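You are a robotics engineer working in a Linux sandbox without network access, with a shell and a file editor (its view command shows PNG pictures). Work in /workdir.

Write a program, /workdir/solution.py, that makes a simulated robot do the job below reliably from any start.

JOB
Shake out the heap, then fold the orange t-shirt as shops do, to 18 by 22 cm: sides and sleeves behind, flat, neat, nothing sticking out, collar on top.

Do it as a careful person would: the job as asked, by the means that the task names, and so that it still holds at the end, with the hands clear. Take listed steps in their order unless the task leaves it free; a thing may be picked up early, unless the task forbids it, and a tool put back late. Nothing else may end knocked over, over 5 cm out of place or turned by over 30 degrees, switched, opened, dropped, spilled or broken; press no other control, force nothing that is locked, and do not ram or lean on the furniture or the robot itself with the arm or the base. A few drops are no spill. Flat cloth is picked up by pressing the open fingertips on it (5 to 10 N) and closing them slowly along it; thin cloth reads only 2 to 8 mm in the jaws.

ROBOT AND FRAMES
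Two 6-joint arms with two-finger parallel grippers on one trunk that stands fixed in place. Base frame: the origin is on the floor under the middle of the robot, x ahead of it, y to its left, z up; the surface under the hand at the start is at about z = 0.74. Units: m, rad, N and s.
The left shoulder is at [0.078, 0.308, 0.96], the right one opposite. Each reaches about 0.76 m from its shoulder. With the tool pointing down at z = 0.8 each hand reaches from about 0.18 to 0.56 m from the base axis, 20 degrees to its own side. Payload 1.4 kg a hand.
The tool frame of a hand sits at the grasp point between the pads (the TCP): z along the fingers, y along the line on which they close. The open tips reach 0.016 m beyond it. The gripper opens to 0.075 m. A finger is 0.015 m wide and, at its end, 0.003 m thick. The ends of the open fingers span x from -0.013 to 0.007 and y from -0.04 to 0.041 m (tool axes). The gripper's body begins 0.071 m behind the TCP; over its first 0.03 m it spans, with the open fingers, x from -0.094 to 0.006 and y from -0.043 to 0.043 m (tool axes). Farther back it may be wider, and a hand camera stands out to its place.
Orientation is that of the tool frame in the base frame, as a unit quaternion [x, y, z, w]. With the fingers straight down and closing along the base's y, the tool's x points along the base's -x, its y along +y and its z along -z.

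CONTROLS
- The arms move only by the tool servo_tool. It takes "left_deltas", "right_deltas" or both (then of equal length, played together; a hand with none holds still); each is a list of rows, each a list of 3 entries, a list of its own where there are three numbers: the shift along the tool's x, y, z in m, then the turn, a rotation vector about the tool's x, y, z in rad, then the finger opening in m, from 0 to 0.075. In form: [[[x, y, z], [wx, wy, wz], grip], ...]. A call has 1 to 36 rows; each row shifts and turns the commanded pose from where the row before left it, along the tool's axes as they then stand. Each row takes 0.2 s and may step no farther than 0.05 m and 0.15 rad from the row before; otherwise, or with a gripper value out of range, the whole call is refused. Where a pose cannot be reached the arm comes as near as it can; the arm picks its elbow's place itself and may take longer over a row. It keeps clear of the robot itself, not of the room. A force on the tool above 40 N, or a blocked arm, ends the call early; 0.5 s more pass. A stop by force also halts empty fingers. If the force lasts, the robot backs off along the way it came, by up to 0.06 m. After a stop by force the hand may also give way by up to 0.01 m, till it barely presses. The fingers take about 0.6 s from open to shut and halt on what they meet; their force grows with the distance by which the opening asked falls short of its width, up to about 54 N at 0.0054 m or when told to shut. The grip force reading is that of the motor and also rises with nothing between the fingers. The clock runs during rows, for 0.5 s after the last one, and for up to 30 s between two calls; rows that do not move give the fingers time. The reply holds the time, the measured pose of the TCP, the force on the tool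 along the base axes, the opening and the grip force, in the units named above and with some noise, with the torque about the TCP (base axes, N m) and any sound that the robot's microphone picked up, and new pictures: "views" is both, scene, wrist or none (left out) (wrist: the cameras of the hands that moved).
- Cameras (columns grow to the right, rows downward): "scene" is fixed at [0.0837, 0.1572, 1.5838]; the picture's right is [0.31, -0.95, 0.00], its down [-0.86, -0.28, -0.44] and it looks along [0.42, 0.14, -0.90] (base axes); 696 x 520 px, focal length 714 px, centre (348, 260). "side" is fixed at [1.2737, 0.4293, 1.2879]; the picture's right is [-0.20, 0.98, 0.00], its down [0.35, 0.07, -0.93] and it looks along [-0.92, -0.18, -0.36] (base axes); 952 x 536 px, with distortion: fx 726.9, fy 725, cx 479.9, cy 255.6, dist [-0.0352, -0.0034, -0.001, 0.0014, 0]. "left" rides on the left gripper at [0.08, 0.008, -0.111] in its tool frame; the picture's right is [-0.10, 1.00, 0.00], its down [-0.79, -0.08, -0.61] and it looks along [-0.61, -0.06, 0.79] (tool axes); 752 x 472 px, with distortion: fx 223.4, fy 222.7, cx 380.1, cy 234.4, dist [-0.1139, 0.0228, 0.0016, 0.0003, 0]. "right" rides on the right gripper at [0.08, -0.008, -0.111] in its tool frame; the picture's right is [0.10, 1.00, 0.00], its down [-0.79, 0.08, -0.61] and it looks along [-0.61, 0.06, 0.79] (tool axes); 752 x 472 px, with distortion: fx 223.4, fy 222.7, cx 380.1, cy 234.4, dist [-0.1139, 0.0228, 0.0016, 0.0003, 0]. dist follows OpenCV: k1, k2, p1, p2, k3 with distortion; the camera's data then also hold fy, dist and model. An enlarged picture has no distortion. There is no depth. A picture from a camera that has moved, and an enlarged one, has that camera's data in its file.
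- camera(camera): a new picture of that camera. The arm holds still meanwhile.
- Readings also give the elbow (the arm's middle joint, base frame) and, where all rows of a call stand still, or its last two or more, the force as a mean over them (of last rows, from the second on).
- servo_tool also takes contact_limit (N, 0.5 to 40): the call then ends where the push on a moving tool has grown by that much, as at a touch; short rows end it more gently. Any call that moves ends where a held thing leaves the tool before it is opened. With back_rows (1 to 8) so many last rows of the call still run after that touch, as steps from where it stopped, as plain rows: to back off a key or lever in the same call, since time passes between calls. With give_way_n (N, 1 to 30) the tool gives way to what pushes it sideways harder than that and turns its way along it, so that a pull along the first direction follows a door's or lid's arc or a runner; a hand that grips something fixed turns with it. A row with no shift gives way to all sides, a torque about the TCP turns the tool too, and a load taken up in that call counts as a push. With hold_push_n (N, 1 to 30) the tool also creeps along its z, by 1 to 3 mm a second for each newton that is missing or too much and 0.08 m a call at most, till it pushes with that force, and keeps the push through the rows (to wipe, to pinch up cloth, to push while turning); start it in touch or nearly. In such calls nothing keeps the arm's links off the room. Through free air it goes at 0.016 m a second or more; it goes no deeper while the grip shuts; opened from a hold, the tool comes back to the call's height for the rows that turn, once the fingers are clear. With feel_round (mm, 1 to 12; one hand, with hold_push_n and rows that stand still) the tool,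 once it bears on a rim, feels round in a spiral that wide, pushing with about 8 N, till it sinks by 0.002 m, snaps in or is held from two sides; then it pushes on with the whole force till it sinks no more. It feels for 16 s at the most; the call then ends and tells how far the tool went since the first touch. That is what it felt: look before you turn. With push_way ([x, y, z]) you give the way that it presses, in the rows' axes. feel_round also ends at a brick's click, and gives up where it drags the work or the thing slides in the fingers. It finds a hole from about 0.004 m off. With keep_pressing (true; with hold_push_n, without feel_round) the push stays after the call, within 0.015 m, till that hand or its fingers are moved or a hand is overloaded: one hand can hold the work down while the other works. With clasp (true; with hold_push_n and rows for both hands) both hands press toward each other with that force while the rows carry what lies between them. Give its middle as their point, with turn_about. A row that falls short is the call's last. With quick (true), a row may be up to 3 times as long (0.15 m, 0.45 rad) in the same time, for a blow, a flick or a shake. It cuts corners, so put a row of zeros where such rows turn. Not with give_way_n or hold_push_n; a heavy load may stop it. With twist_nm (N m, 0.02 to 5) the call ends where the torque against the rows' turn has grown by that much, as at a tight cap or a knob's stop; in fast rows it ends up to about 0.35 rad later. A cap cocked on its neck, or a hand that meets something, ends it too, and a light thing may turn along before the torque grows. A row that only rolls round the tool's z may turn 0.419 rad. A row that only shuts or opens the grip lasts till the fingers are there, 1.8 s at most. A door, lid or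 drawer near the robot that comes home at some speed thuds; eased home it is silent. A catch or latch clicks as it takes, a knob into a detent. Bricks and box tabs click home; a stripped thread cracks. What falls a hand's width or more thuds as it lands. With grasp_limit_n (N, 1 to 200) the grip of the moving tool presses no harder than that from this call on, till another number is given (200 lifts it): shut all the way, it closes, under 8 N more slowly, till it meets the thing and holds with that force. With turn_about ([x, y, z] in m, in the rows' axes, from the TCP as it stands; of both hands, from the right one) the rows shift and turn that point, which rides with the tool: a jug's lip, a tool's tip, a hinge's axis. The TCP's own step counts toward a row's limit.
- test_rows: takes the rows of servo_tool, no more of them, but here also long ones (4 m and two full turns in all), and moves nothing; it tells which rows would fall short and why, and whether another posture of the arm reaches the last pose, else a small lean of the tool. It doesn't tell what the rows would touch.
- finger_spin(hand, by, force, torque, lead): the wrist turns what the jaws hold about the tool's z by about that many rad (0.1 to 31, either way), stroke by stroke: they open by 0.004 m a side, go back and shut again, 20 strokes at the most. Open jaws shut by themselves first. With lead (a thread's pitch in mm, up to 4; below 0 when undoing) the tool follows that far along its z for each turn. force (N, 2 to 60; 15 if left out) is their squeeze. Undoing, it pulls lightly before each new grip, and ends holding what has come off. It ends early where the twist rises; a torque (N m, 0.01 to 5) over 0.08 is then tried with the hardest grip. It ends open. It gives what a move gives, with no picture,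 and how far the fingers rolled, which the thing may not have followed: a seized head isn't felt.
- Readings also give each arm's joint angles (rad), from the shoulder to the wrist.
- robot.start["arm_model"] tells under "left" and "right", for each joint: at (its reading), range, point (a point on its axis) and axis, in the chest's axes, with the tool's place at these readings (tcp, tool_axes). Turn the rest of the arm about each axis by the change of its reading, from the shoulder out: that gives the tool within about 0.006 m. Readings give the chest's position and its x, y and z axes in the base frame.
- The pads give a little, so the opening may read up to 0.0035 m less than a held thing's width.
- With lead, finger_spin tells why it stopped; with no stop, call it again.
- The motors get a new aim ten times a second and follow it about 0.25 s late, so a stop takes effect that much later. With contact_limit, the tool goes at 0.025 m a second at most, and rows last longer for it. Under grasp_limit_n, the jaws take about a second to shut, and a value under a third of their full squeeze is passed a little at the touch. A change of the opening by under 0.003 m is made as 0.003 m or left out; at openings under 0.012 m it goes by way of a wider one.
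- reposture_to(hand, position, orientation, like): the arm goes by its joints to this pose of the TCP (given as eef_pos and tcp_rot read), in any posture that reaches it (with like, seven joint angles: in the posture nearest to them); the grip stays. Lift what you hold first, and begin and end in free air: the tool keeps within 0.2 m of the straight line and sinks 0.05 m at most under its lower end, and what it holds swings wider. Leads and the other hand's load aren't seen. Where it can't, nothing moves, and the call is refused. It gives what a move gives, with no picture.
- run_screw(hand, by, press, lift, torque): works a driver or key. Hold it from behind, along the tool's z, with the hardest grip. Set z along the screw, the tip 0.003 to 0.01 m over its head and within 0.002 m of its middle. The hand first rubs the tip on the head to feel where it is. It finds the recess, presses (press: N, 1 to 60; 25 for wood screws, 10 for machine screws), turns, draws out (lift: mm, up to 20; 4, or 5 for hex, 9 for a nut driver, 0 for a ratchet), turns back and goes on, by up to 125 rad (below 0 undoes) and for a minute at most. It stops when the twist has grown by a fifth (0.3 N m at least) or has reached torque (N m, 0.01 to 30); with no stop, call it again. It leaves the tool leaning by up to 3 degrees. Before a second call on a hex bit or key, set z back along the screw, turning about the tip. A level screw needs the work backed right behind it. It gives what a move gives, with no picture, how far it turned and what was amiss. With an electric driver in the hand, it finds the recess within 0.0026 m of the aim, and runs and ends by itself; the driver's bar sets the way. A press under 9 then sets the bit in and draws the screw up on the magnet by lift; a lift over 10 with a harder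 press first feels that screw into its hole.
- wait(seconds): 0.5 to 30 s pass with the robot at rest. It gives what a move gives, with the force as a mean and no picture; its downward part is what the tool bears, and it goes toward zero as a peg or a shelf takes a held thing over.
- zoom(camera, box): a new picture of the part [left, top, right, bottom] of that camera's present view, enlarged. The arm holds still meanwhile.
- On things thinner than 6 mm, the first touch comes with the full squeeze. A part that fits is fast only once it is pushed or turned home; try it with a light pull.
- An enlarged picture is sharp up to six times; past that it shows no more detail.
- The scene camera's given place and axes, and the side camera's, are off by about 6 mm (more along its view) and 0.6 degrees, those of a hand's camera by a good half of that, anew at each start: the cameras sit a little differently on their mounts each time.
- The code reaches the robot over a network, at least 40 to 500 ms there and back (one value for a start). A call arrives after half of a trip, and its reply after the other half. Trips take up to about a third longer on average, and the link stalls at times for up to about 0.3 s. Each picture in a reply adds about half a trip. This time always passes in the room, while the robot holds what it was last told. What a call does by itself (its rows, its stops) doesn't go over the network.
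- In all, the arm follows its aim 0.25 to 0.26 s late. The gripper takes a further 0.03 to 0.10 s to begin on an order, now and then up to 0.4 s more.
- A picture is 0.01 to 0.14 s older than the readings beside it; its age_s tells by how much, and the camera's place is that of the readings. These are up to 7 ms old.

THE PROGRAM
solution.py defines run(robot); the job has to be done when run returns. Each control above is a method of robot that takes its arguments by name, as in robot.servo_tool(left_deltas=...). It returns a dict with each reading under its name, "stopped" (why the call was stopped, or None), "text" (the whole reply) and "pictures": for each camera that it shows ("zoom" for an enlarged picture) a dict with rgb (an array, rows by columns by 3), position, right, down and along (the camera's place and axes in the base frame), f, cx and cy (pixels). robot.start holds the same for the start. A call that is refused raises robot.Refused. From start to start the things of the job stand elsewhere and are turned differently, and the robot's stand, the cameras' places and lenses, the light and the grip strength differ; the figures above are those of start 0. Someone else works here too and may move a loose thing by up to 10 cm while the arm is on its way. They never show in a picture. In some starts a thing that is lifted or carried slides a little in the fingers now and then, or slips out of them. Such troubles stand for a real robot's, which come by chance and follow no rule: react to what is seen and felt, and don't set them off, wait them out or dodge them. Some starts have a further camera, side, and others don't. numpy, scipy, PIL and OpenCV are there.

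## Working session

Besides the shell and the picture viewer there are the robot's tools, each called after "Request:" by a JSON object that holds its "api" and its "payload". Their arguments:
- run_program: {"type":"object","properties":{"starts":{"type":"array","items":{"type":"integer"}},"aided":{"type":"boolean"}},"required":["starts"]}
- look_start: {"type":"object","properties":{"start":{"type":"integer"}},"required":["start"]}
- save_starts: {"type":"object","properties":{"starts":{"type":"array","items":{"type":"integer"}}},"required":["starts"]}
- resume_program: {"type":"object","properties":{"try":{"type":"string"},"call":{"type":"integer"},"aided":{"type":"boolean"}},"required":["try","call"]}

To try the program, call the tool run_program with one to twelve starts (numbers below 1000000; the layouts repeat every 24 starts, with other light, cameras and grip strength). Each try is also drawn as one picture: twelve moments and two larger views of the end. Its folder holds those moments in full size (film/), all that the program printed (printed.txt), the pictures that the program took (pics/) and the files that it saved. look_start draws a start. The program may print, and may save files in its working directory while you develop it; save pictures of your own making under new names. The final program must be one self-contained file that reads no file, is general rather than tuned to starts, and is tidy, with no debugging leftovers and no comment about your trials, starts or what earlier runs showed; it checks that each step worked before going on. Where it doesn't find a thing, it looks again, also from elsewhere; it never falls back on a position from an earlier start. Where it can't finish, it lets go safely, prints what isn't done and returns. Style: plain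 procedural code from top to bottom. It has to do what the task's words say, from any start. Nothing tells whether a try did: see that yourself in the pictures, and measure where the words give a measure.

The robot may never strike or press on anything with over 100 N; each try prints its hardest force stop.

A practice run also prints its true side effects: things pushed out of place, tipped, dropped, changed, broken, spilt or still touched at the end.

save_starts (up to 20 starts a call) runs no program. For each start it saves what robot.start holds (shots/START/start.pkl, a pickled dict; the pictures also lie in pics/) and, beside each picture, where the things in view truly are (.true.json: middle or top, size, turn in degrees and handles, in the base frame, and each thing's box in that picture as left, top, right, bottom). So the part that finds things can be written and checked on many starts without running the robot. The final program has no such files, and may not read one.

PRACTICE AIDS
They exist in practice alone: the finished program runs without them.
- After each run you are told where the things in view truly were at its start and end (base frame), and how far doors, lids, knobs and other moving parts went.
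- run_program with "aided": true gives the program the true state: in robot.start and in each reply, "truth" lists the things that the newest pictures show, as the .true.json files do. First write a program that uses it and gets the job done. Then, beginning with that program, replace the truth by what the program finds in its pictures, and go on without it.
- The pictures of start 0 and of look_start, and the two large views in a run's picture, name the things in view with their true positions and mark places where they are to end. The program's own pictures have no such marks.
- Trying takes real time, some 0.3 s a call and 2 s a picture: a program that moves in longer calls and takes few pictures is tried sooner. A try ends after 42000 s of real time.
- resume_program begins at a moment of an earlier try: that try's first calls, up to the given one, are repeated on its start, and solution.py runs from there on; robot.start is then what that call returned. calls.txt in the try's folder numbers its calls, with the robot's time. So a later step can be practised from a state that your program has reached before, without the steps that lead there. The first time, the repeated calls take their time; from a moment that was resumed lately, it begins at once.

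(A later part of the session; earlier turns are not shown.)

```bash
cd /workdir; cat dev/exp5.py; cat dev/devlog.py; cat dev/sn.py; cat dev/mock.py
```

```text
# ---------------------------------------------------------------- handling
P = dict(gap=0.045, inset=0.002, depth=0.012, still=True)

def bearing(hand, xy):
    return angle_of(xy[:2] - ARM_BASE[hand])

def wrapped(angle):
    return (angle + np.pi) % (2 * np.pi) - np.pi

def headed(hand, position, heading, opening=None):
    """An aim with the fingers down and as near to this heading as the wrist turns."""
    radial = bearing(hand, np.asarray(position))
    return to(position, facing(radial + np.clip(wrapped(heading - radial), -1.85, 1.85)), opening)

HAND_HULL = np.array([[x, y, z] for x in (-0.094, 0.006) for y in (-0.06, 0.06) for z in (-0.075, -0.12)])

def stance(hand, xy, heading):
    """The orientation nearest to this heading in which the fingertips reach a spot on the table, or None."""
    for change in sorted(np.arange(-1.6, 1.61, 0.1), key=abs):
        for tilt in sorted(np.arange(-0.55, 0.63, 0.065), key=abs):
            R = facing(heading + change, tilt)
            p = at(xy, TABLE) - FINGERTIP * R[:, 2]
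            hull = p + HAND_HULL @ R.T
            if np.any((hull[:, 0] < 0.17) & (hull[:, 1] < 0.48)): continue
            angles = wrist_angles(hand, p, R)
            if abs(angles[2]) < 1.9 and min(reach_margin(hand, p + UP * dz, *angles) for dz in (-0.015, 0.03)) > 0:
                return R
    return None

def trued(hand, position, orientation):
    return turn(-wrist_axes(hand, position, orientation) @ droop[hand]) @ orientation

def tip_of(mask, way, near=None, within=0.05):
    """The outline's farthest point in a direction, and the way that it points."""
    points = GRID[mask]
    if near is not None: points = points[np.linalg.norm(points - near, axis=1) < within]
    if len(points) < 30: raise Setback('no cloth where it was expected')
    for _ in range(2):
        tip = points[np.argsort(points @ way)[-6:]].mean(0)
        outward = unit(tip - points[np.linalg.norm(points - tip, axis=1) < 0.04].mean(0))
        points = points[np.linalg.norm(points - tip, axis=1) < 0.05]; way = unit(way + outward)
    return tip, outward

def grip_check(hands):
    for hand in hands:
        if reading[hand + '_width'] < 0.0008: raise Setback(hand + ' hand is empty')

def pinch(robot, grasps, tag='pinch'):
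    """grasps: hand -> (edge point, outward, wished heading, refine). Gives each hand's hold on the flat cloth."""
    gap = P['gap']; plan = {}
    for hand, (edge, outward, wish, refine) in grasps.items():
        across = angle_of(outward) + np.pi / 2; radial = bearing(hand, edge)
        heading = min((across, across + np.pi), key=lambda a: abs(wrapped(a - wish)) + 3 * max(0, abs(wrapped(a - radial)) - 1.8))
        for extra in np.arange(0, 0.08, 0.01):
            R = stance(hand, edge - outward * (gap / 2 + P['inset'] + extra), heading)
            if R is not None: break
        else: raise Setback('out of reach')
        plan[hand] = R, extra
        note(tag, hand, edge, outward, 'heading', np.degrees([heading, angle_of(R[:2, 1]) - np.pi / 2]), 'tilt', round(np.arccos(-R[2, 2]), 2), 'extra', extra)
    def spot(hand, edge, outward, height, shift=0):
        R, extra = plan[hand]
        centre = edge - outward * (max(0.012, gap / 2 * abs(outward @ R[:2, 1])) + P['inset'] + extra)
        p = at(centre, TABLE + height) - FINGERTIP * R[:, 2] - shift
        return p, trued(hand, p, R)
    high = {h: to(*spot(h, *g[:2], 0.12), gap) for h, g in grasps.items()}
    views = views_of(move(robot, high, {h: to(*spot(h, *g[:2], 0.05)) for h, g in grasps.items()}, views='wrist'))
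    ways = [{}, {}]; held = {}; marks = []; closing = {}
    for view in views:
        hand = view['camera']; edge, outward, _, refine = grasps[hand]
        mask = shirt_mask([view])
        if refine:
            try:
                new, _ = tip_of(mask, outward, edge, 0.04); note('  refine', (new - edge) * 1000)
                if np.linalg.norm(new - edge) < 0.03: edge = new
            except Setback as e: note('  refine', e)
        shift = view['error'][3:]; lag = (measured(hand)[0] - aim[hand][0]) * [0.5, 0.5, 0]
        reach = np.linalg.norm(edge - ARM_BASE[hand]); depth = P['depth'] + 0.03 * max(0, reach - 0.35)
        ways[0][hand] = to(*spot(hand, edge, outward, 0.008, shift + lag)); ways[1][hand] = to(*spot(hand, edge, outward, -depth, shift + lag))
        R = plan[hand][0]; along = outward @ R[:2, 1]; inward = -np.sign(along) * R[:, 1] * (abs(along) > 0.6) * (gap / 2 - 0.003)
        closing[hand] = to(ways[1][hand][0] + inward * P['still'], None, 0.0)
        held[hand] = (spot(hand, edge, outward, 0)[0] + FINGERTIP * R[:, 2] + inward)[:2]
        DEV[hand] = R, shift
        note('  ', hand, 'agreed', view['agreed'], 'shift', shift * 1000, 'lag', lag * 2000); marks += [edge, held[hand]]
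    snap(tag, views, None, marks)
    move(robot, *ways, step=0.025)
    note('  pressed', [(h, (measured(h)[0] - aim[h][0]) * 1000, round(measured(h)[0][2], 4), reading[h + '_ft_force']) for h in grasps])
    if P['still']:
        move(robot, {h: to(closing[h][0], None, 0.012) for h in grasps}, step=0.007)
    move(robot, {h: to(opening=0.0) for h in grasps})
    note('  closed', [(h, reading[h + '_width'], reading[h + '_finger_force']) for h in grasps])
    grip_check(grasps)
    return held

def above(hand, height):
    return to(aim[hand][0] + UP * height)

def shake(robot, hands):
    low = {h: above(h, -0.07) for h in hands}; high = {h: above(h, 0) for h in hands}
    move(robot, low, high, low, high, step=0.14, quick=True)
    grip_check(hands)

def let_go(robot, hands, opening=0.035):
    move(robot, {h: to(opening=opening) for h in hands})

def span():
    return np.linalg.norm(measured('left')[0] - measured('right')[0])

def stretch(robot):
    way = unit(aim['left'][0] - aim['right'][0])
    while span() < 0.56:
        before = span()
        move(robot, {'left': to(aim['left'][0] + 0.0125 * way), 'right': to(aim['right'][0] - 0.0125 * way)})
        note('  stretch', round(np.linalg.norm(aim['left'][0] - aim['right'][0]), 3), round(span(), 4), reading['left_ft_force'], reading['right_ft_force'], reading['left_width'], reading['right_width'])
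        if span() - before < 0.012 or np.linalg.norm(aim['left'][0] - aim['right'][0]) - span() > 0.03: break
    taut = span()
    excess = np.linalg.norm(aim['left'][0] - aim['right'][0]) - (taut - 0.01)
    move(robot, {'left': to(aim['left'][0] - excess / 2 * way), 'right': to(aim['right'][0] + excess / 2 * way)})
    return taut - 0.01

OVERVIEW = {'left': headed('left', (0.36, 0.52, 1.15), -1.3, 0.03), 'right': headed('right', (0.33, -0.06, 1.08), 2.0, 0.03)}

def look(robot, tag, hands=HANDS, before=(), poses=OVERVIEW):
    rise = {h: to(at(aim[h][0], max(aim[h][0][2], 0.87))) for h in hands}
    views = views_of(move(robot, *before, rise, {h: poses[h] for h in hands}, views='both'))
    mask = shirt_mask(views); T = truth()
    snap(tag, views, mask, T); note(tag, [(v['camera'], v.get('agreed')) for v in views], 'open', DEV['truth']['lies_open'], 'area', round(mask.sum() * CELL ** 2, 4), 'top', DEV['truth']['top_z'], T.tolist())
    return mask

def survey(robot):
    take_readings(robot.start)
    for hand in HANDS:
        aim[hand] = measured(hand) + (0.075,); droop[hand] = np.zeros(3)
    views = [new_view(hand, robot.start['pictures'][hand]) for hand in HANDS]
    pictures = move(robot, {'left': headed('left', (0.3, 0.33, 0.98), 0.9, 0.03), 'right': headed('right', (0.3, -0.12, 0.98), 0.7, 0.03)}, views='wrist')
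    views += [new_view(c, p) for c, p in pictures.items()]
    views += [new_view(c, p) for c, p in move(robot, OVERVIEW, views='both').items()]
    chart_table(views); mask = shirt_mask(views)
    snap('survey', views, mask); note('survey', [v['agreed'] for v in views])
    pickle.dump((table, droop), open('table.pkl', 'wb'))
    return mask

def take_heap(robot, mask):
    centre = GRID[mask].mean(0)
    move(robot, {'left': headed('left', at(centre, 0.93), 0, 0.075), 'right': headed('right', (0.28, -0.2, 1.0), 1.5)}, {'left': to(at(centre, 0.805))})
    move(robot, {'left': to(opening=0.0)}); note('heap', centre, reading['left_width'], reading['left_ft_force']); grip_check(['left'])
    move(robot, {'left': to(at(centre, 1.0))}, {'left': to((0.33, 0.2, 1.24))})
    shake(robot, ['left'])
    move(robot, {'left': to((0.32, 0.02, 1.17))}, {'left': headed('left', (0.31, 0.46, 0.8), 0)})
    let_go(robot, ['left'], 0.06)

def take_ends(robot, mask):
    tip, outward = tip_of(mask & (np.linalg.norm(GRID - ARM_BASE['right'], axis=2) < 0.6), np.array([0, -1.0]))
    pinch(robot, {'right': (tip, outward, 0.8, True)}, 'tail1')
    move(robot, {'right': above('right', 0.2), 'left': headed('left', (0.33, 0.56, 1.1), -1.1)}, {'right': headed('right', (0.33, 0.12, 1.34), 1.0)})
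    shake(robot, ['right'])
    move(robot, {'right': to((0.31, 0.2, 1.29))}, {'right': headed('right', (0.31, -0.22, 0.88), 1.0)})
    mask = look(robot, 'line2', ['left'], poses={'left': headed('left', (0.31, 0.30, 0.98), -1.57)})
    tip, outward = tip_of(mask & (np.linalg.norm(GRID - ARM_BASE['left'], axis=2) < 0.6), np.array([0, 1.0]))
    pinch(robot, {'left': (tip, outward, -1.0, True)}, 'tail2')

def pair(x, y, width, z, opening=None):
    return {'left': headed('left', (x, y + width / 2, z), -np.pi / 2, opening), 'right': headed('right', (x, y - width / 2, z), np.pi / 2, opening)}

def held_names():
    T = truth(); out = []
    for h in HANDS:
        d = np.linalg.norm(T - measured(h)[0], axis=1); out.append(int(d.argmin()) if d.min() < 0.11 else -1); note('   holds', h, d)
    return out

def to_side_hold(robot):
    for _ in range(4):
        width = min(span(), 0.42)
        move(robot, {h: above(h, 0.15) for h in HANDS}, pair(0.3, 0.09, width, 1.2))
        width = stretch(robot); shake(robot, HANDS)
        y = 0.33 - width / 2
        views = views_of(move(robot, pair(0.22, y, width, 1.18), pair(0.25, y, width, 1.08), pair(0.45, y, width, 0.88), views='both'))
        mask = shirt_mask(views); T = truth(); l, r = held_names(); snap('pair', views, mask, T); note('pair', l, r, width, T.tolist())
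        if l in (2, 3) and r == 3 - l: return
        if l in (2, 3) and r != l - 2: hand, k = 'right', 3 - l
        elif r in (0, 1): hand, k = 'left', 3 - r
        else: hand, k = 'left', 2 + int(np.argmin(T[2:4, 0]))
        other = HANDS[hand == 'left']
        outward = unit(T[k, :2] - np.array([0.42, y + 0.3 * (T[k, 1] - y)]))
        tip, outward = tip_of(mask, outward, T[k, :2], 0.05)
        let_go(robot, [hand]); move(robot, {hand: above(hand, 0.05)})
        pinch(robot, {hand: (tip, outward, angle_of(aim[other][0][:2] - tip), True)}, 'regrasp')
        if (hand == 'right') or r in (0, 1): return

def shirt_frame():
    T = truth()[:, :2]; origin = (T[0] + T[1]) / 2; axis = unit((T[2] + T[3]) / 2 - origin); out = np.array([axis[1], -axis[0]])
    n = int((T[1] - T[0]) @ out < 0)
    return origin, axis, out, dict(nh=T[n], fh=T[1 - n], ns=T[3 - n], fs=T[2 + n], neck=T[4])

def hang_side(robot, width=None):
    w = min(span(), 0.3)
    move(robot, {h: above(h, 0.12) for h in HANDS}, {'left': headed('left', (0.42, 0.15 + w, 1.26), -1.3), 'right': headed('right', (0.36, 0.16, 1.26), 1.57)})
    width = stretch(robot); shake(robot, HANDS)
    return width

def sheet_pose(origin, angle, width, across, laid, lift=0.0, clamp=(-1, 1)):
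    """Both hands while the shirt touches the table along the line `across`; laid: +1 when the held side is far."""
    axis = direction(np.pi / 2 + angle); out = direction(angle); way = {}
    for hand, along, reach in (('right', 0.015, 0.13), ('left', 0.015 + np.sqrt(width ** 2 - 0.08 ** 2), 0.21)):
        c = np.clip(across, -reach, 1) if laid < 0 else np.clip(across, -1, reach)
        height = reach - laid * c
        if hand == 'right': c = np.clip(c, *clamp)
        way[hand] = headed(hand, at(origin + along * axis + c * out, TABLE + FINGERTIP + 0.008 + lift + height), angle + (np.pi / 2 if hand == 'right' else -np.pi / 2))
    return way

def arc(hand, start, end, height, count=4, land=0.012):
    R, shift = DEV[hand]; ways = []
    for a in np.linspace(0, np.pi, count + 1)[1:]:
        p = at(start + (end - start) * (1 - np.cos(a)) / 2, TABLE + land + height * np.sin(a)) - FINGERTIP * R[:, 2] - shift
        ways.append(to(p))
    S = stance(hand, end, angle_of(R[:2, 1]) - np.pi / 2)
    if S is not None: ways[-2] = to(ways[-2][0], S); ways[-1] = to(ways[-1][0], S)
    return ways

def fold(robot, grasps, origin, normal, offset, tag):
    held = pinch(robot, grasps, tag); arcs = {}
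    for hand, p in held.items():
        flap = (p - origin) @ normal - offset
        arcs[hand] = arc(hand, p, p - 2 * flap * normal, min(0.7 * flap, 0.09)); note('  fold', hand, p, 'flap', flap)
    views = views_of(move(robot, *[{h: arcs[h][k] for h in arcs} for k in range(4)], step=0.03, views='both'))
    snap(tag + '_held', views); grip_check(held)
    let_go(robot, list(held), 0.03)

def side_grasp(name, hand, cuff):
    origin, axis, out, K = shirt_frame(); side = out if name[0] == 'f' else -out
    edge = K[name] + (axis * 0.018 if name[1] == 'h' else -axis * cuff - side * cuff * 0.35)
    return {hand: (edge, side, -1.0 if hand == 'left' else 1.3, False)}

def run(robot):
    robot = Logged(robot); n = startno(); variant = n % 3
    P.update([dict(gap=0.045, still=True), dict(gap=0.035, still=False), dict(gap=0.045, still=False), dict(gap=0.035, still=True)][n // 3 % 4])
    cuff = (0.015, 0.045)[n % 2]; note(variant, P, cuff)
    try:
        mask = survey(robot)
        for attempt in range(2):
            try:
                if attempt == 0 or mask.sum() * CELL ** 2 < 0.05: take_heap(robot, mask); mask = look(robot, 'line1')
                take_ends(robot, mask); to_side_hold(robot)
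                width = hang_side(robot)
                origin, angle = np.array([0.375, 0.245]), -0.08
                move(robot, *[sheet_pose(origin, angle, width, c, -1, clamp=(-1, 0.14)) for c in (0.28, 0.14, -0.13, -0.21)], step=0.04)
                let_go(robot, HANDS); look(robot, 'open')
                break
            except Setback as e:
                note('SETBACK', e); let_go(robot, HANDS, 0.05); mask = look(robot, 'setback')
        if DEV['truth']['lies_open'] < 0.7: return
        origin, axis, out, K = shirt_frame()
        if variant == 0:
            fold(robot, {**side_grasp('nh', 'right', cuff), **side_grasp('ns', 'left', cuff)}, origin, -out, 0.09, 'near'); look(robot, 'near')
            o2, a2, u2, K2 = shirt_frame()
            fold(robot, {'left': (K2['fs'] - axis * 0.045 - out * 0.016, out, -1.0, False)}, origin, out, 0.09, 'fars'); look(robot, 'fars')
            o2, a2, u2, K2 = shirt_frame()
            fold(robot, {'left': (K2['fh'] + axis * 0.018, out, -1.0, False)}, origin, out, 0.09, 'farh'); look(robot, 'farh')
        else:
            held = pinch(robot, {**side_grasp('nh', 'right', cuff), **side_grasp('ns', 'left', 0.015)}, 'side')
            width = np.linalg.norm(held['left'] - held['right']); note('width', width)
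            angle = -0.2; axis, out = direction(np.pi / 2 + angle), direction(angle)
            origin = np.array([0.36, 0.15]) if variant == 1 else np.array([0.315, 0.14]); laid = 1 if variant == 1 else -1
            move(robot, sheet_pose(origin, angle, width, -0.05, -1), sheet_pose(origin + 0.02 * laid * out, angle, width, -0.1 * laid, laid, 0.17))
            ways = [sheet_pose(origin, angle, width, c * laid, laid, clamp=(-0.14, 0.14)) for c in (-0.25, -0.14, 0.085)]
            end = {}
            for h in HANDS:
                p, R, _ = ways[-1][h]; flap = p[2] - TABLE - FINGERTIP - 0.008
                end[h] = to(p - at(laid * out * (flap - 0.005), flap - 0.004), R)
            mid = {h: to(ways[-1][h][0] + (end[h][0] - ways[-1][h][0]) * [0.6, 0.6, 0.35]) for h in HANDS}
            snap('over', views_of(move(robot, *ways, step=0.04, views='both')))
            snap('first_held', views_of(move(robot, mid, end, step=0.03, views='both')))
            let_go(robot, HANDS, 0.03); mask = look(robot, 'first')
            T = truth()[:, :2]; k = int(np.argmin(T[:2] @ out * laid)); hem, sleeve = T[k], T[3 - k]
            side = -laid * out; pts = GRID[mask]; along = (pts - hem) @ axis
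            e = [pts[abs(along - a) < 0.02] for a in (0.05, 0.33)]; e = [q[np.argsort(q @ side)[:20]].mean(0) for q in e]
            axis = unit(e[1] - e[0]); out = np.array([axis[1], -axis[0]]); side = -laid * out; origin = e[0] + side * 0.09
            fold(robot, {'right': (hem + axis * 0.018, side, 1.3, False), 'left': (sleeve - axis * cuff - side * cuff * 0.35, side, -1.0, False)}, origin, side, 0.09, 'second')
        mask = look(robot, 'strip')
        pts = GRID[mask]; along = (pts - origin) @ axis; across = (pts - origin) @ out
        middle = np.median(across); ends = np.percentile(along[abs(across - middle) < 0.02], [0.3, 99.7]); note('strip', ends, np.percentile(across, [1, 99]))
        if n % 4 < 3:
            fold(robot, {'left': (origin + middle * out + ends[1] * axis, axis, 0, False)}, origin, axis, ends[0] + 0.22, 'half')
        else:
            fold(robot, {'left': (origin + middle * out + ends[0] * axis, -axis, 0, False)}, origin, -axis, -ends[0] - 0.2, 'half')
        look(robot, 'end')
    except Setback as e:
        note('SETBACK', e); let_go(robot, HANDS, 0.05); look(robot, 'setback')


# ---- development only
import os, pickle, time
np.set_printoptions(precision=3, suppress=True, linewidth=170)
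DEV = {'n': 0, 'log': []}
def note(*a):
    with open('log.txt', 'a') as f: print(f"[{DEV['n']} t{reading.get('t',0)}]", *a, file=f)
def startno():
    return int(os.getcwd().split('start')[-1].split('_')[0])
class Logged:
    def __init__(s, robot):
        s.robot = robot; s.start = robot.start; s.Refused = robot.Refused
        pickle.dump(robot.start, open('start.pkl', 'wb'))
    def __getattr__(s, name):
        def call(**kw):
            t = time.time(); r = getattr(s.robot, name)(**kw); DEV['n'] += 1
            lean = dict(r, pictures={c: {k: v for k, v in p.items() if k != 'rgb'} for c, p in r.get('pictures', {}).items()})
            if 'truth' in r: lean['truth'] = [x for x in r['truth'] if 'shirt' in x['name']]
            with open('calls.pkl', 'ab') as f: pickle.dump((DEV['n'], name, kw, lean, time.time() - t), f)
            if r.get('stopped'): note('STOPPED', r['stopped'])
            return r
        return call
def snap(tag, views, mask=None, marks=()):
    num = 0; den = 1e-6
    for v in views:
        im = from_above(v, 0.002); b, c = colours(im)
        h = v['position'][2] - TABLE
        px = (np.sum((GRID - v['position'][:2]) ** 2, -1) + h * h) / h / v['f']
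        w = ((b | c) + 0.002 * (im.sum(2) > 0)) * (0.002 / px) ** 3 * (0.3 if v['camera'] == 'scene' else 1)
        num = num + im * w[..., None]; den = den + w[..., None]
    im = np.ascontiguousarray((num / den).astype(np.uint8))
    if mask is not None: cv2.drawContours(im, cv2.findContours(mask.astype(np.uint8), cv2.RETR_LIST, cv2.CHAIN_APPROX_NONE)[0], -1, (255, 255, 255), 1)
    for k, p in enumerate(marks):
        i, j = (np.array(p[:2]) - GRID_ORIGIN) / CELL; cv2.circle(im, (int(j), int(i)), 3, [(0, 0, 255), (255, 0, 255), (0, 255, 255), (255, 255, 0), (0, 0, 0)][k % 5], -1)
    im = np.ascontiguousarray(im[::-1, ::-1]); cv2.putText(im, f"{DEV['n']} {tag}", (200, 390), 0, 0.7, (255, 255, 0), 2)
    os.makedirs('snaps', exist_ok=True); cv2.imwrite(f"snaps/{DEV['n']:03d}_{tag}.png", im[:, :, ::-1])
    with open('views.pkl', 'ab') as f: pickle.dump((DEV['n'], tag, [{k: x for k, x in v.items() if k != 'rgb'} for v in views], None if mask is None else np.packbits(mask), {h: (aim[h], measured(h)) for h in aim}), f)
def truth():
    t = [x for x in reading.get('truth', []) if 'shirt' in x['name']]
    if t: DEV['truth'] = t[0]
    t = DEV['truth']; return np.array(t['own_corners'] + [t['neck']])
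import sys,glob,cv2,numpy as np
from vis import sheet
# usage: sn.py out cols scale pattern...
ims=[]
for pat in sys.argv[4:]:
    for f in sorted(glob.glob('/workdir/runs/'+pat)):
        im=cv2.imread(f)[:,:,::-1].copy()
        if 'snaps' in f:
            im=np.ascontiguousarray(im[30:385,60:580]); cv2.putText(im,f.split('/')[3].split('start')[1]+' '+f.split('/')[-1][:-4],(5,20),0,0.7,(255,255,0),2)
        ims.append(im)
sheet(ims,int(sys.argv[2]),sys.argv[1],float(sys.argv[3]))
import sys,os,pickle,shutil,numpy as np,cv2,time
from scipy.spatial.transform import Rotation as Rot
sys.path.insert(0,'/workdir/dev'); import lib0
S=pickle.load(open('/workdir/shots/0/start.pkl','rb'))
rng=np.random.default_rng(0)
tex=cv2.GaussianBlur(rng.normal(size=(1500,1800)).astype(np.float32),(0,0),2.5); tex/=tex.std()
GROUND=np.clip(np.array([125,155,140])*(1+0.03*tex[...,None]),0,255).astype(np.uint8)
def gp(p): return np.round((np.array(p)[...,::-1]+[0.6,0.3])*1000).astype(np.int32)
cv2.fillPoly(GROUND,[gp([[0.49,0.15],[0.73,0.15],[0.73,-0.16],[0.49,-0.16]])],(240,240,240))
half=np.array([[0.15,0],[0.15,0.25],[0.2,0.235],[0.235,0.33],[0.15,0.40],[0.06,0.44],[0.0,0.425]])
OUT=np.vstack([half,half[-2::-1]*[-1,1]])
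class Mock:
    class Refused(Exception): pass
    def __init__(s):
        s.pose={h:[np.array(S[h+'_eef_pos']),Rot.from_quat(S[h+'_tcp_rot']).as_matrix(),0.075] for h in ('left','right')}; s.t=0; s.rays={}
        R=Rot.from_euler('z',-0.08).as_matrix()[:2,:2]; s.place=lambda p:np.array(p)@R.T+[0.375,0.2]
        s.im=GROUND.copy(); cv2.fillPoly(s.im,[gp(s.place(OUT))],(220,120,80))
        s.start=s.reply(['left','right','scene'])
    def pic(s,c):
        d=dict(S['pictures'][c]); H,W=d['rgb'].shape[:2]; A=np.array([d[k] for k in ('right','down','along')]).T; C=np.array(d['position'])
        if c!='scene':
            R0=Rot.from_quat(S[c+'_tcp_rot']).as_matrix(); T=s.pose[c][1]@R0.T; A=T@A; C=s.pose[c][0]+T@(C-S[c+'_eef_pos'])
        if c not in s.rays:
            uv=np.stack(np.meshgrid(np.arange(W),np.arange(H)),-1).reshape(-1,1,2)+0.5
            K=np.array([[d['f'],0,d['cx']],[0,d.get('fy',d['f']),d['cy']],[0,0,1]])
            xy=cv2.undistortPointsIter(uv,K,np.array(d.get('dist',np.zeros(5)),float),None,None,(1,30,0)).reshape(H,W,2); s.rays[c]=np.dstack([xy,np.ones((H,W))])
        v=s.rays[c]@A.T; k=(0.74-C[2])/np.minimum(v[...,2],-1e-3); g=C[:2]+v[...,:2]*k[...,None]
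        d['rgb']=cv2.remap(s.im,((g[...,::-1]+[0.6,0.3])*1000).astype(np.float32),None,cv2.INTER_LINEAR)
        d['position']=C; d['right'],d['down'],d['along']=A.T; return d
    def reply(s,cams):
        r={'t':round(s.t,1),'stopped':None,'text':'','pictures':{c:s.pic(c) for c in cams}}
        for h,(p,R,g) in s.pose.items():
            r.update({h+'_eef_pos':list(p),h+'_tcp_rot':Rot.from_matrix(R).as_quat(),h+'_width':max(g,0.004),h+'_finger_force':50.,h+'_ft_force':[0,0,0]})
        d=np.array(r['left_eef_pos'])-r['right_eef_pos']; L=np.linalg.norm(d); taut=0.33 if r['right_eef_pos'][1]>0.08 else 0.47
        if s.pose['left'][2]==0==s.pose['right'][2] and L>taut: r['left_eef_pos']=r['left_eef_pos']-d/L*min(L-taut,0.03)
        c=[list(q)+[0.742] for q in s.place([[-.15,0],[.15,0],[.235,.33],[-.235,.33],[0,.425]])]
        r['truth']=[dict(name='shirt',own_corners=c[:4],neck=c[4],lies_open=0.9,top_z=0.75)]
        return r
    def servo_tool(s,views='none',quick=False,**kw):
        hands=[h for h in s.pose if h+'_deltas' in kw]; assert len({len(kw[h+'_deltas']) for h in hands})==1
        for h in hands:
            rows=kw[h+'_deltas']; assert 1<=len(rows)<=36
            for d,w,g in rows:
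                assert np.linalg.norm(d)<=0.05*(1+2*quick) and np.linalg.norm(w)<=0.15*(1+2*quick) and 0<=g<=0.075,(d,w,g)
                p,R,_=s.pose[h]; s.pose[h]=[p+R@d,R@Rot.from_rotvec(w).as_matrix(),g]
                m,q=lib0.ik(h,*s.pose[h][:2])
                if m<0: print('UNREACHABLE',round(s.t,1),h,s.pose[h][0],round(m,2),q)
        s.t+=0.2*len(rows)+0.7
        return s.reply({'none':[],'wrist':hands,'both':hands+['scene'],'scene':['scene']}[views])
    def camera(s,camera): return {'pictures':{camera:s.pic(camera)}}
    def wait(s,seconds): s.t+=seconds; return s.reply([])
if __name__=='__main__':
  for n in sys.argv[1:]:
    d=f'/tmp/mock_start{n}'; shutil.rmtree(d,ignore_errors=True); os.makedirs(d); os.chdir(d)
    G={}; exec(compile(open('/workdir/solution.py').read(),'/workdir/solution.py','exec'),G); m=Mock(); G['run'](m); print(n,'time',m.t)
```

```bash
cd /workdir/dev; python sn.py a.png 4 0.8 '008_start29/snaps/*'; cut -c1-220 ../runs/008_start29/log.txt | grep -v 'stretch' | head -120; python sn.py b.png 4 0.8 '008_start30/snaps/*'
```

```text
[0 t0] 2 {'gap': 0.035, 'inset': 0.002, 'depth': 0.012, 'still': False} 0.045
[2 t6.5] survey [np.float64(452.0), np.float64(410.0), np.float64(272.0), np.float64(445.0), np.float64(447.0), np.float64(258.0), np.float64(362.0)]
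[4 t17.9] heap [0.379 0.365] 0.0084 [0.4, 0.3, 0.2]
[9 t31.9] line1 [('scene', None), ('right', np.float64(57.0)), ('left', np.float64(106.0))] open 0.24 area 0.0336 top 0.806 [[0.288, 0.306, 0.778], [0.276, 0.38, 0.749], [0.35, 0.249, 0.758], [0.228, 0.233, 0.742], [0.33
[9 t31.9] tail1 right [0.231 0.221] [-0.267 -0.964] heading [-15.508 -44.156] tilt 0.42 extra 0.0
[10 t37.9]   refine [ 6.    -0.333]
[10 t37.9]    right agreed 56.0 shift [5.93  4.15  0.306] lag [ 1.578 -2.114  0.   ]
[11 t39.7]   pressed [('right', array([ 1.597,  9.111, 22.403]), np.float64(0.7587), [-3.4, -6.4, 4.2])]
[12 t40.9]   closed [('right', 0.0027, 54.1)]
[16 t53.8] line2 [('scene', None), ('left', np.float64(59.0))] open 0.4 area 0.0634 top 0.884 [[0.302, 0.02, 0.746], [0.341, 0.225, 0.746], [0.279, 0.139, 0.741], [0.315, -0.211, 0.862], [0.354, -0.062, 0.742]]
[16 t53.8] tail2 left [0.346 0.227] [0.307 0.952] heading [342.127 -17.873] tilt 0.03 extra 0.0
[17 t57.4]   refine [8. 2.]
[17 t57.4]    left agreed 109.0 shift [0.6   2.244 4.298] lag [ 1.894 -1.127  0.   ]
[18 t59.0]   pressed [('left', array([ 2.941, -1.947, 16.005]), np.float64(0.7557), [-1.7, -0.4, 11.8])]
[19 t60.2]   closed [('left', 0.0023, 53.6)]
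[29 t75.7]    holds left [0.25  0.023 0.282 0.491 0.414]
[29 t75.7]    holds right [0.328 0.518 0.447 0.023 0.222]
[29 t75.7] pair 1 3 0.5270303995119829 [[0.417, 0.11, 0.742], [0.459, 0.332, 0.861], [0.242, 0.185, 0.742], [0.453, -0.173, 0.861], [0.335, -0.056, 0.742]]
[31 t78.7] regrasp left [0.248 0.19 ] [-0.841  0.541] heading [ 237.267 -122.733] tilt 0.17 extra 0.0
[32 t81.0]   refine no cloth where it was expected
[32 t81.0]    left agreed 34.0 shift [8.055 9.682 1.18 ] lag [ 2.442 -0.5    0.   ]
[33 t82.6]   pressed [('left', array([ 3.518,  0.632, 14.298]), np.float64(0.7569), [-4.8, 1.1, 25.2])]
[34 t83.8]   closed [('left', 0.0, 38.4)]
[34 t83.8] SETBACK left hand is empty
[36 t89.1] setback [('scene', None), ('right', np.float64(57.0)), ('left', np.float64(92.0))] open 0.49 area 0.0766 top 0.788 [[0.417, 0.053, 0.747], [0.441, 0.201, 0.746], [0.275, 0.156, 0.745], [0.475, -0.239, 0.772], 
[36 t89.1] tail1 right [ 0.463 -0.268] [-0.351 -0.936] heading [-20.561 -20.561] tilt 0.03 extra 0.0
[37 t94.3]   refine [10.667  6.667]
[37 t94.3]    right agreed 9.0 shift [4.077 1.542 2.215] lag [1.702 0.311 0.   ]
[38 t95.9]   pressed [('right', array([ 2.364, -1.159, 20.187]), np.float64(0.76), [-1.5, -1.3, 7.6])]
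[39 t97.2]   closed [('right', 0.0027, 53.6)]
[43 t109.6] line2 [('scene', None), ('left', np.float64(89.0))] open 0.3 area 0.0492 top 0.894 [[0.343, 0.018, 0.762], [0.289, 0.147, 0.742], [0.351, 0.161, 0.741], [0.308, -0.22, 0.874], [0.353, -0.078, 0.742]]
[43 t109.6] tail2 left [0.352 0.169] [0.379 0.925] heading [337.706 -22.294] tilt 0.03 extra 0.0
[44 t113.0]   refine [2.667 1.667]
[44 t113.0]    left agreed 108.0 shift [1.51  3.841 3.695] lag [ 2.42  -1.509  0.   ]
[45 t115.1]   pressed [('left', array([ 1.673, -2.489, 17.102]), np.float64(0.7574), [0.2, 0.2, 10.9])]
[46 t116.3]   closed [('left', 0.0027, 53.6)]
[56 t132.2]    holds left [0.436 0.224 0.02  0.467 0.249]
[56 t132.2]    holds right [0.232 0.424 0.47  0.01  0.242]
[56 t132.2] pair 2 3 0.49276341354557607 [[0.288, -0.062, 0.742], [0.305, 0.221, 0.741], [0.451, 0.317, 0.859], [0.45, -0.149, 0.872], [0.479, 0.079, 0.815]]
[58 t135.2] regrasp right [0.293 0.218] [-0.65  0.76] heading [400.577  40.577] tilt 0.36 extra 0.0
[59 t138.1]   refine [-4.    28.333]
[59 t138.1]    right agreed 34.0 shift [-0.86   3.704 -2.139] lag [-2.203 -0.223  0.   ]
[60 t140.5]   pressed [('right', array([ 6.335,  9.037, 24.658]), np.float64(0.7625), [0.7, 1.5, 4.9])]
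[61 t142.2]   closed [('right', 0.003, 54.1)]
[74 t166.6] open [('scene', None), ('right', np.float64(56.0)), ('left', np.float64(100.0))] open 0.8 area 0.1221 top 0.78 [[0.497, 0.227, 0.742], [0.224, 0.25, 0.742], [0.195, 0.582, 0.751], [0.613, 0.395, 0.754], [0.43
[74 t166.6] side right [0.227 0.268] [-0.985  0.171] heading [440.129  80.129] tilt 0.49 extra 0.0
[74 t166.6] side left [0.198 0.566] [-0.985  0.171] heading [440.129  80.129] tilt 0.03 extra 0.0
[75 t172.3]    right agreed 13.0 shift [-1.562  0.429 -2.563] lag [-1.006 -1.672  0.   ]
[75 t172.3]    left agreed 4.0 shift [0. 0. 0.] lag [0.405 1.848 0.   ]
[76 t174.3]   pressed [('right', array([ 1.229,  9.32 , 24.274]), np.float64(0.7617), [-2.1, -4.2, 4.7]), ('left', array([ 0.208,  1.772, 15.007]), np.float64(0.759), [-2.4, -1.1, 10.8])]
[77 t176.5]   closed [('right', 0.003, 54.1), ('left', 0.003, 53.5)]
[77 t176.5] width 0.3000407436818344
[82 t194.7] first [('scene', None), ('right', np.float64(101.0)), ('left', np.float64(98.0))] open 0.51 area 0.0762 top 0.795 [[0.45, 0.128, 0.742], [0.258, 0.168, 0.751], [0.434, 0.407, 0.752], [0.6, 0.39, 0.753], [0.38
[82 t194.7] second right [0.458 0.144] [ 0.899 -0.439] heading [63.988 63.988] tilt 0.49 extra 0.0
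[82 t194.7] second left [0.566 0.356] [ 0.899 -0.439] heading [ 243.988 -110.282] tilt 0.29 extra 0.0
[83 t198.1]    right agreed 10.0 shift [-2.189 -0.014 -0.659] lag [-0.367 -1.661  0.   ]
[83 t198.1]    left agreed 77.0 shift [5.87  3.603 2.154] lag [ 0.522 -0.988  0.   ]
[84 t201.0]   pressed [('right', array([ 5.96 ,  9.094, 23.914]), np.float64(0.7593), [2.7, 3.2, 3.3]), ('left', array([ 9.553,  4.321, 24.799]), np.float64(0.7612), [-3.4, -0.5, 6.0])]
[85 t206.8]   closed [('right', 0.0042, 9.6), ('left', 0.0042, 10.4)]
[85 t206.8]   fold right [0.427 0.159] flap -0.01235560953435269
[85 t206.8]   fold left [0.535 0.37 ] flap -0.008041719464612518
[88 t217.8] strip [('scene', None), ('right', np.float64(48.0)), ('left', np.float64(101.0))] open 0.5 area 0.0754 top 0.795 [[0.453, 0.125, 0.742], [0.275, 0.161, 0.753], [0.439, 0.4, 0.752], [0.597, 0.375, 0.754], [0.3
[88 t217.8] strip [-0.041  0.305] [-0.122  0.13 ]
[88 t217.8] half left [0.49 0.45] [0.439 0.899] heading [333.988 -26.012] tilt 0.03 extra 0.0
[89 t221.0]    left agreed 85.0 shift [ 0.374 -1.827  3.427] lag [ 1.728 -0.099  0.   ]
[90 t223.2]   pressed [('left', array([ 1.666,  0.025, 21.291]), np.float64(0.7587), [-3.0, -1.0, 7.9])]
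[91 t229.0]   closed [('left', 0.0061, 9.1)]
[91 t229.0]   fold left [0.475 0.419] flap 0.09267681238012768
[94 t236.9] end [('scene', None), ('right', np.float64(49.0)), ('left', np.float64(85.0))] open 0.32 area 0.0476 top 0.826 [[0.458, 0.124, 0.742], [0.276, 0.162, 0.753], [0.389, 0.296, 0.753], [0.507, 0.291, 0.76], [0.39
```

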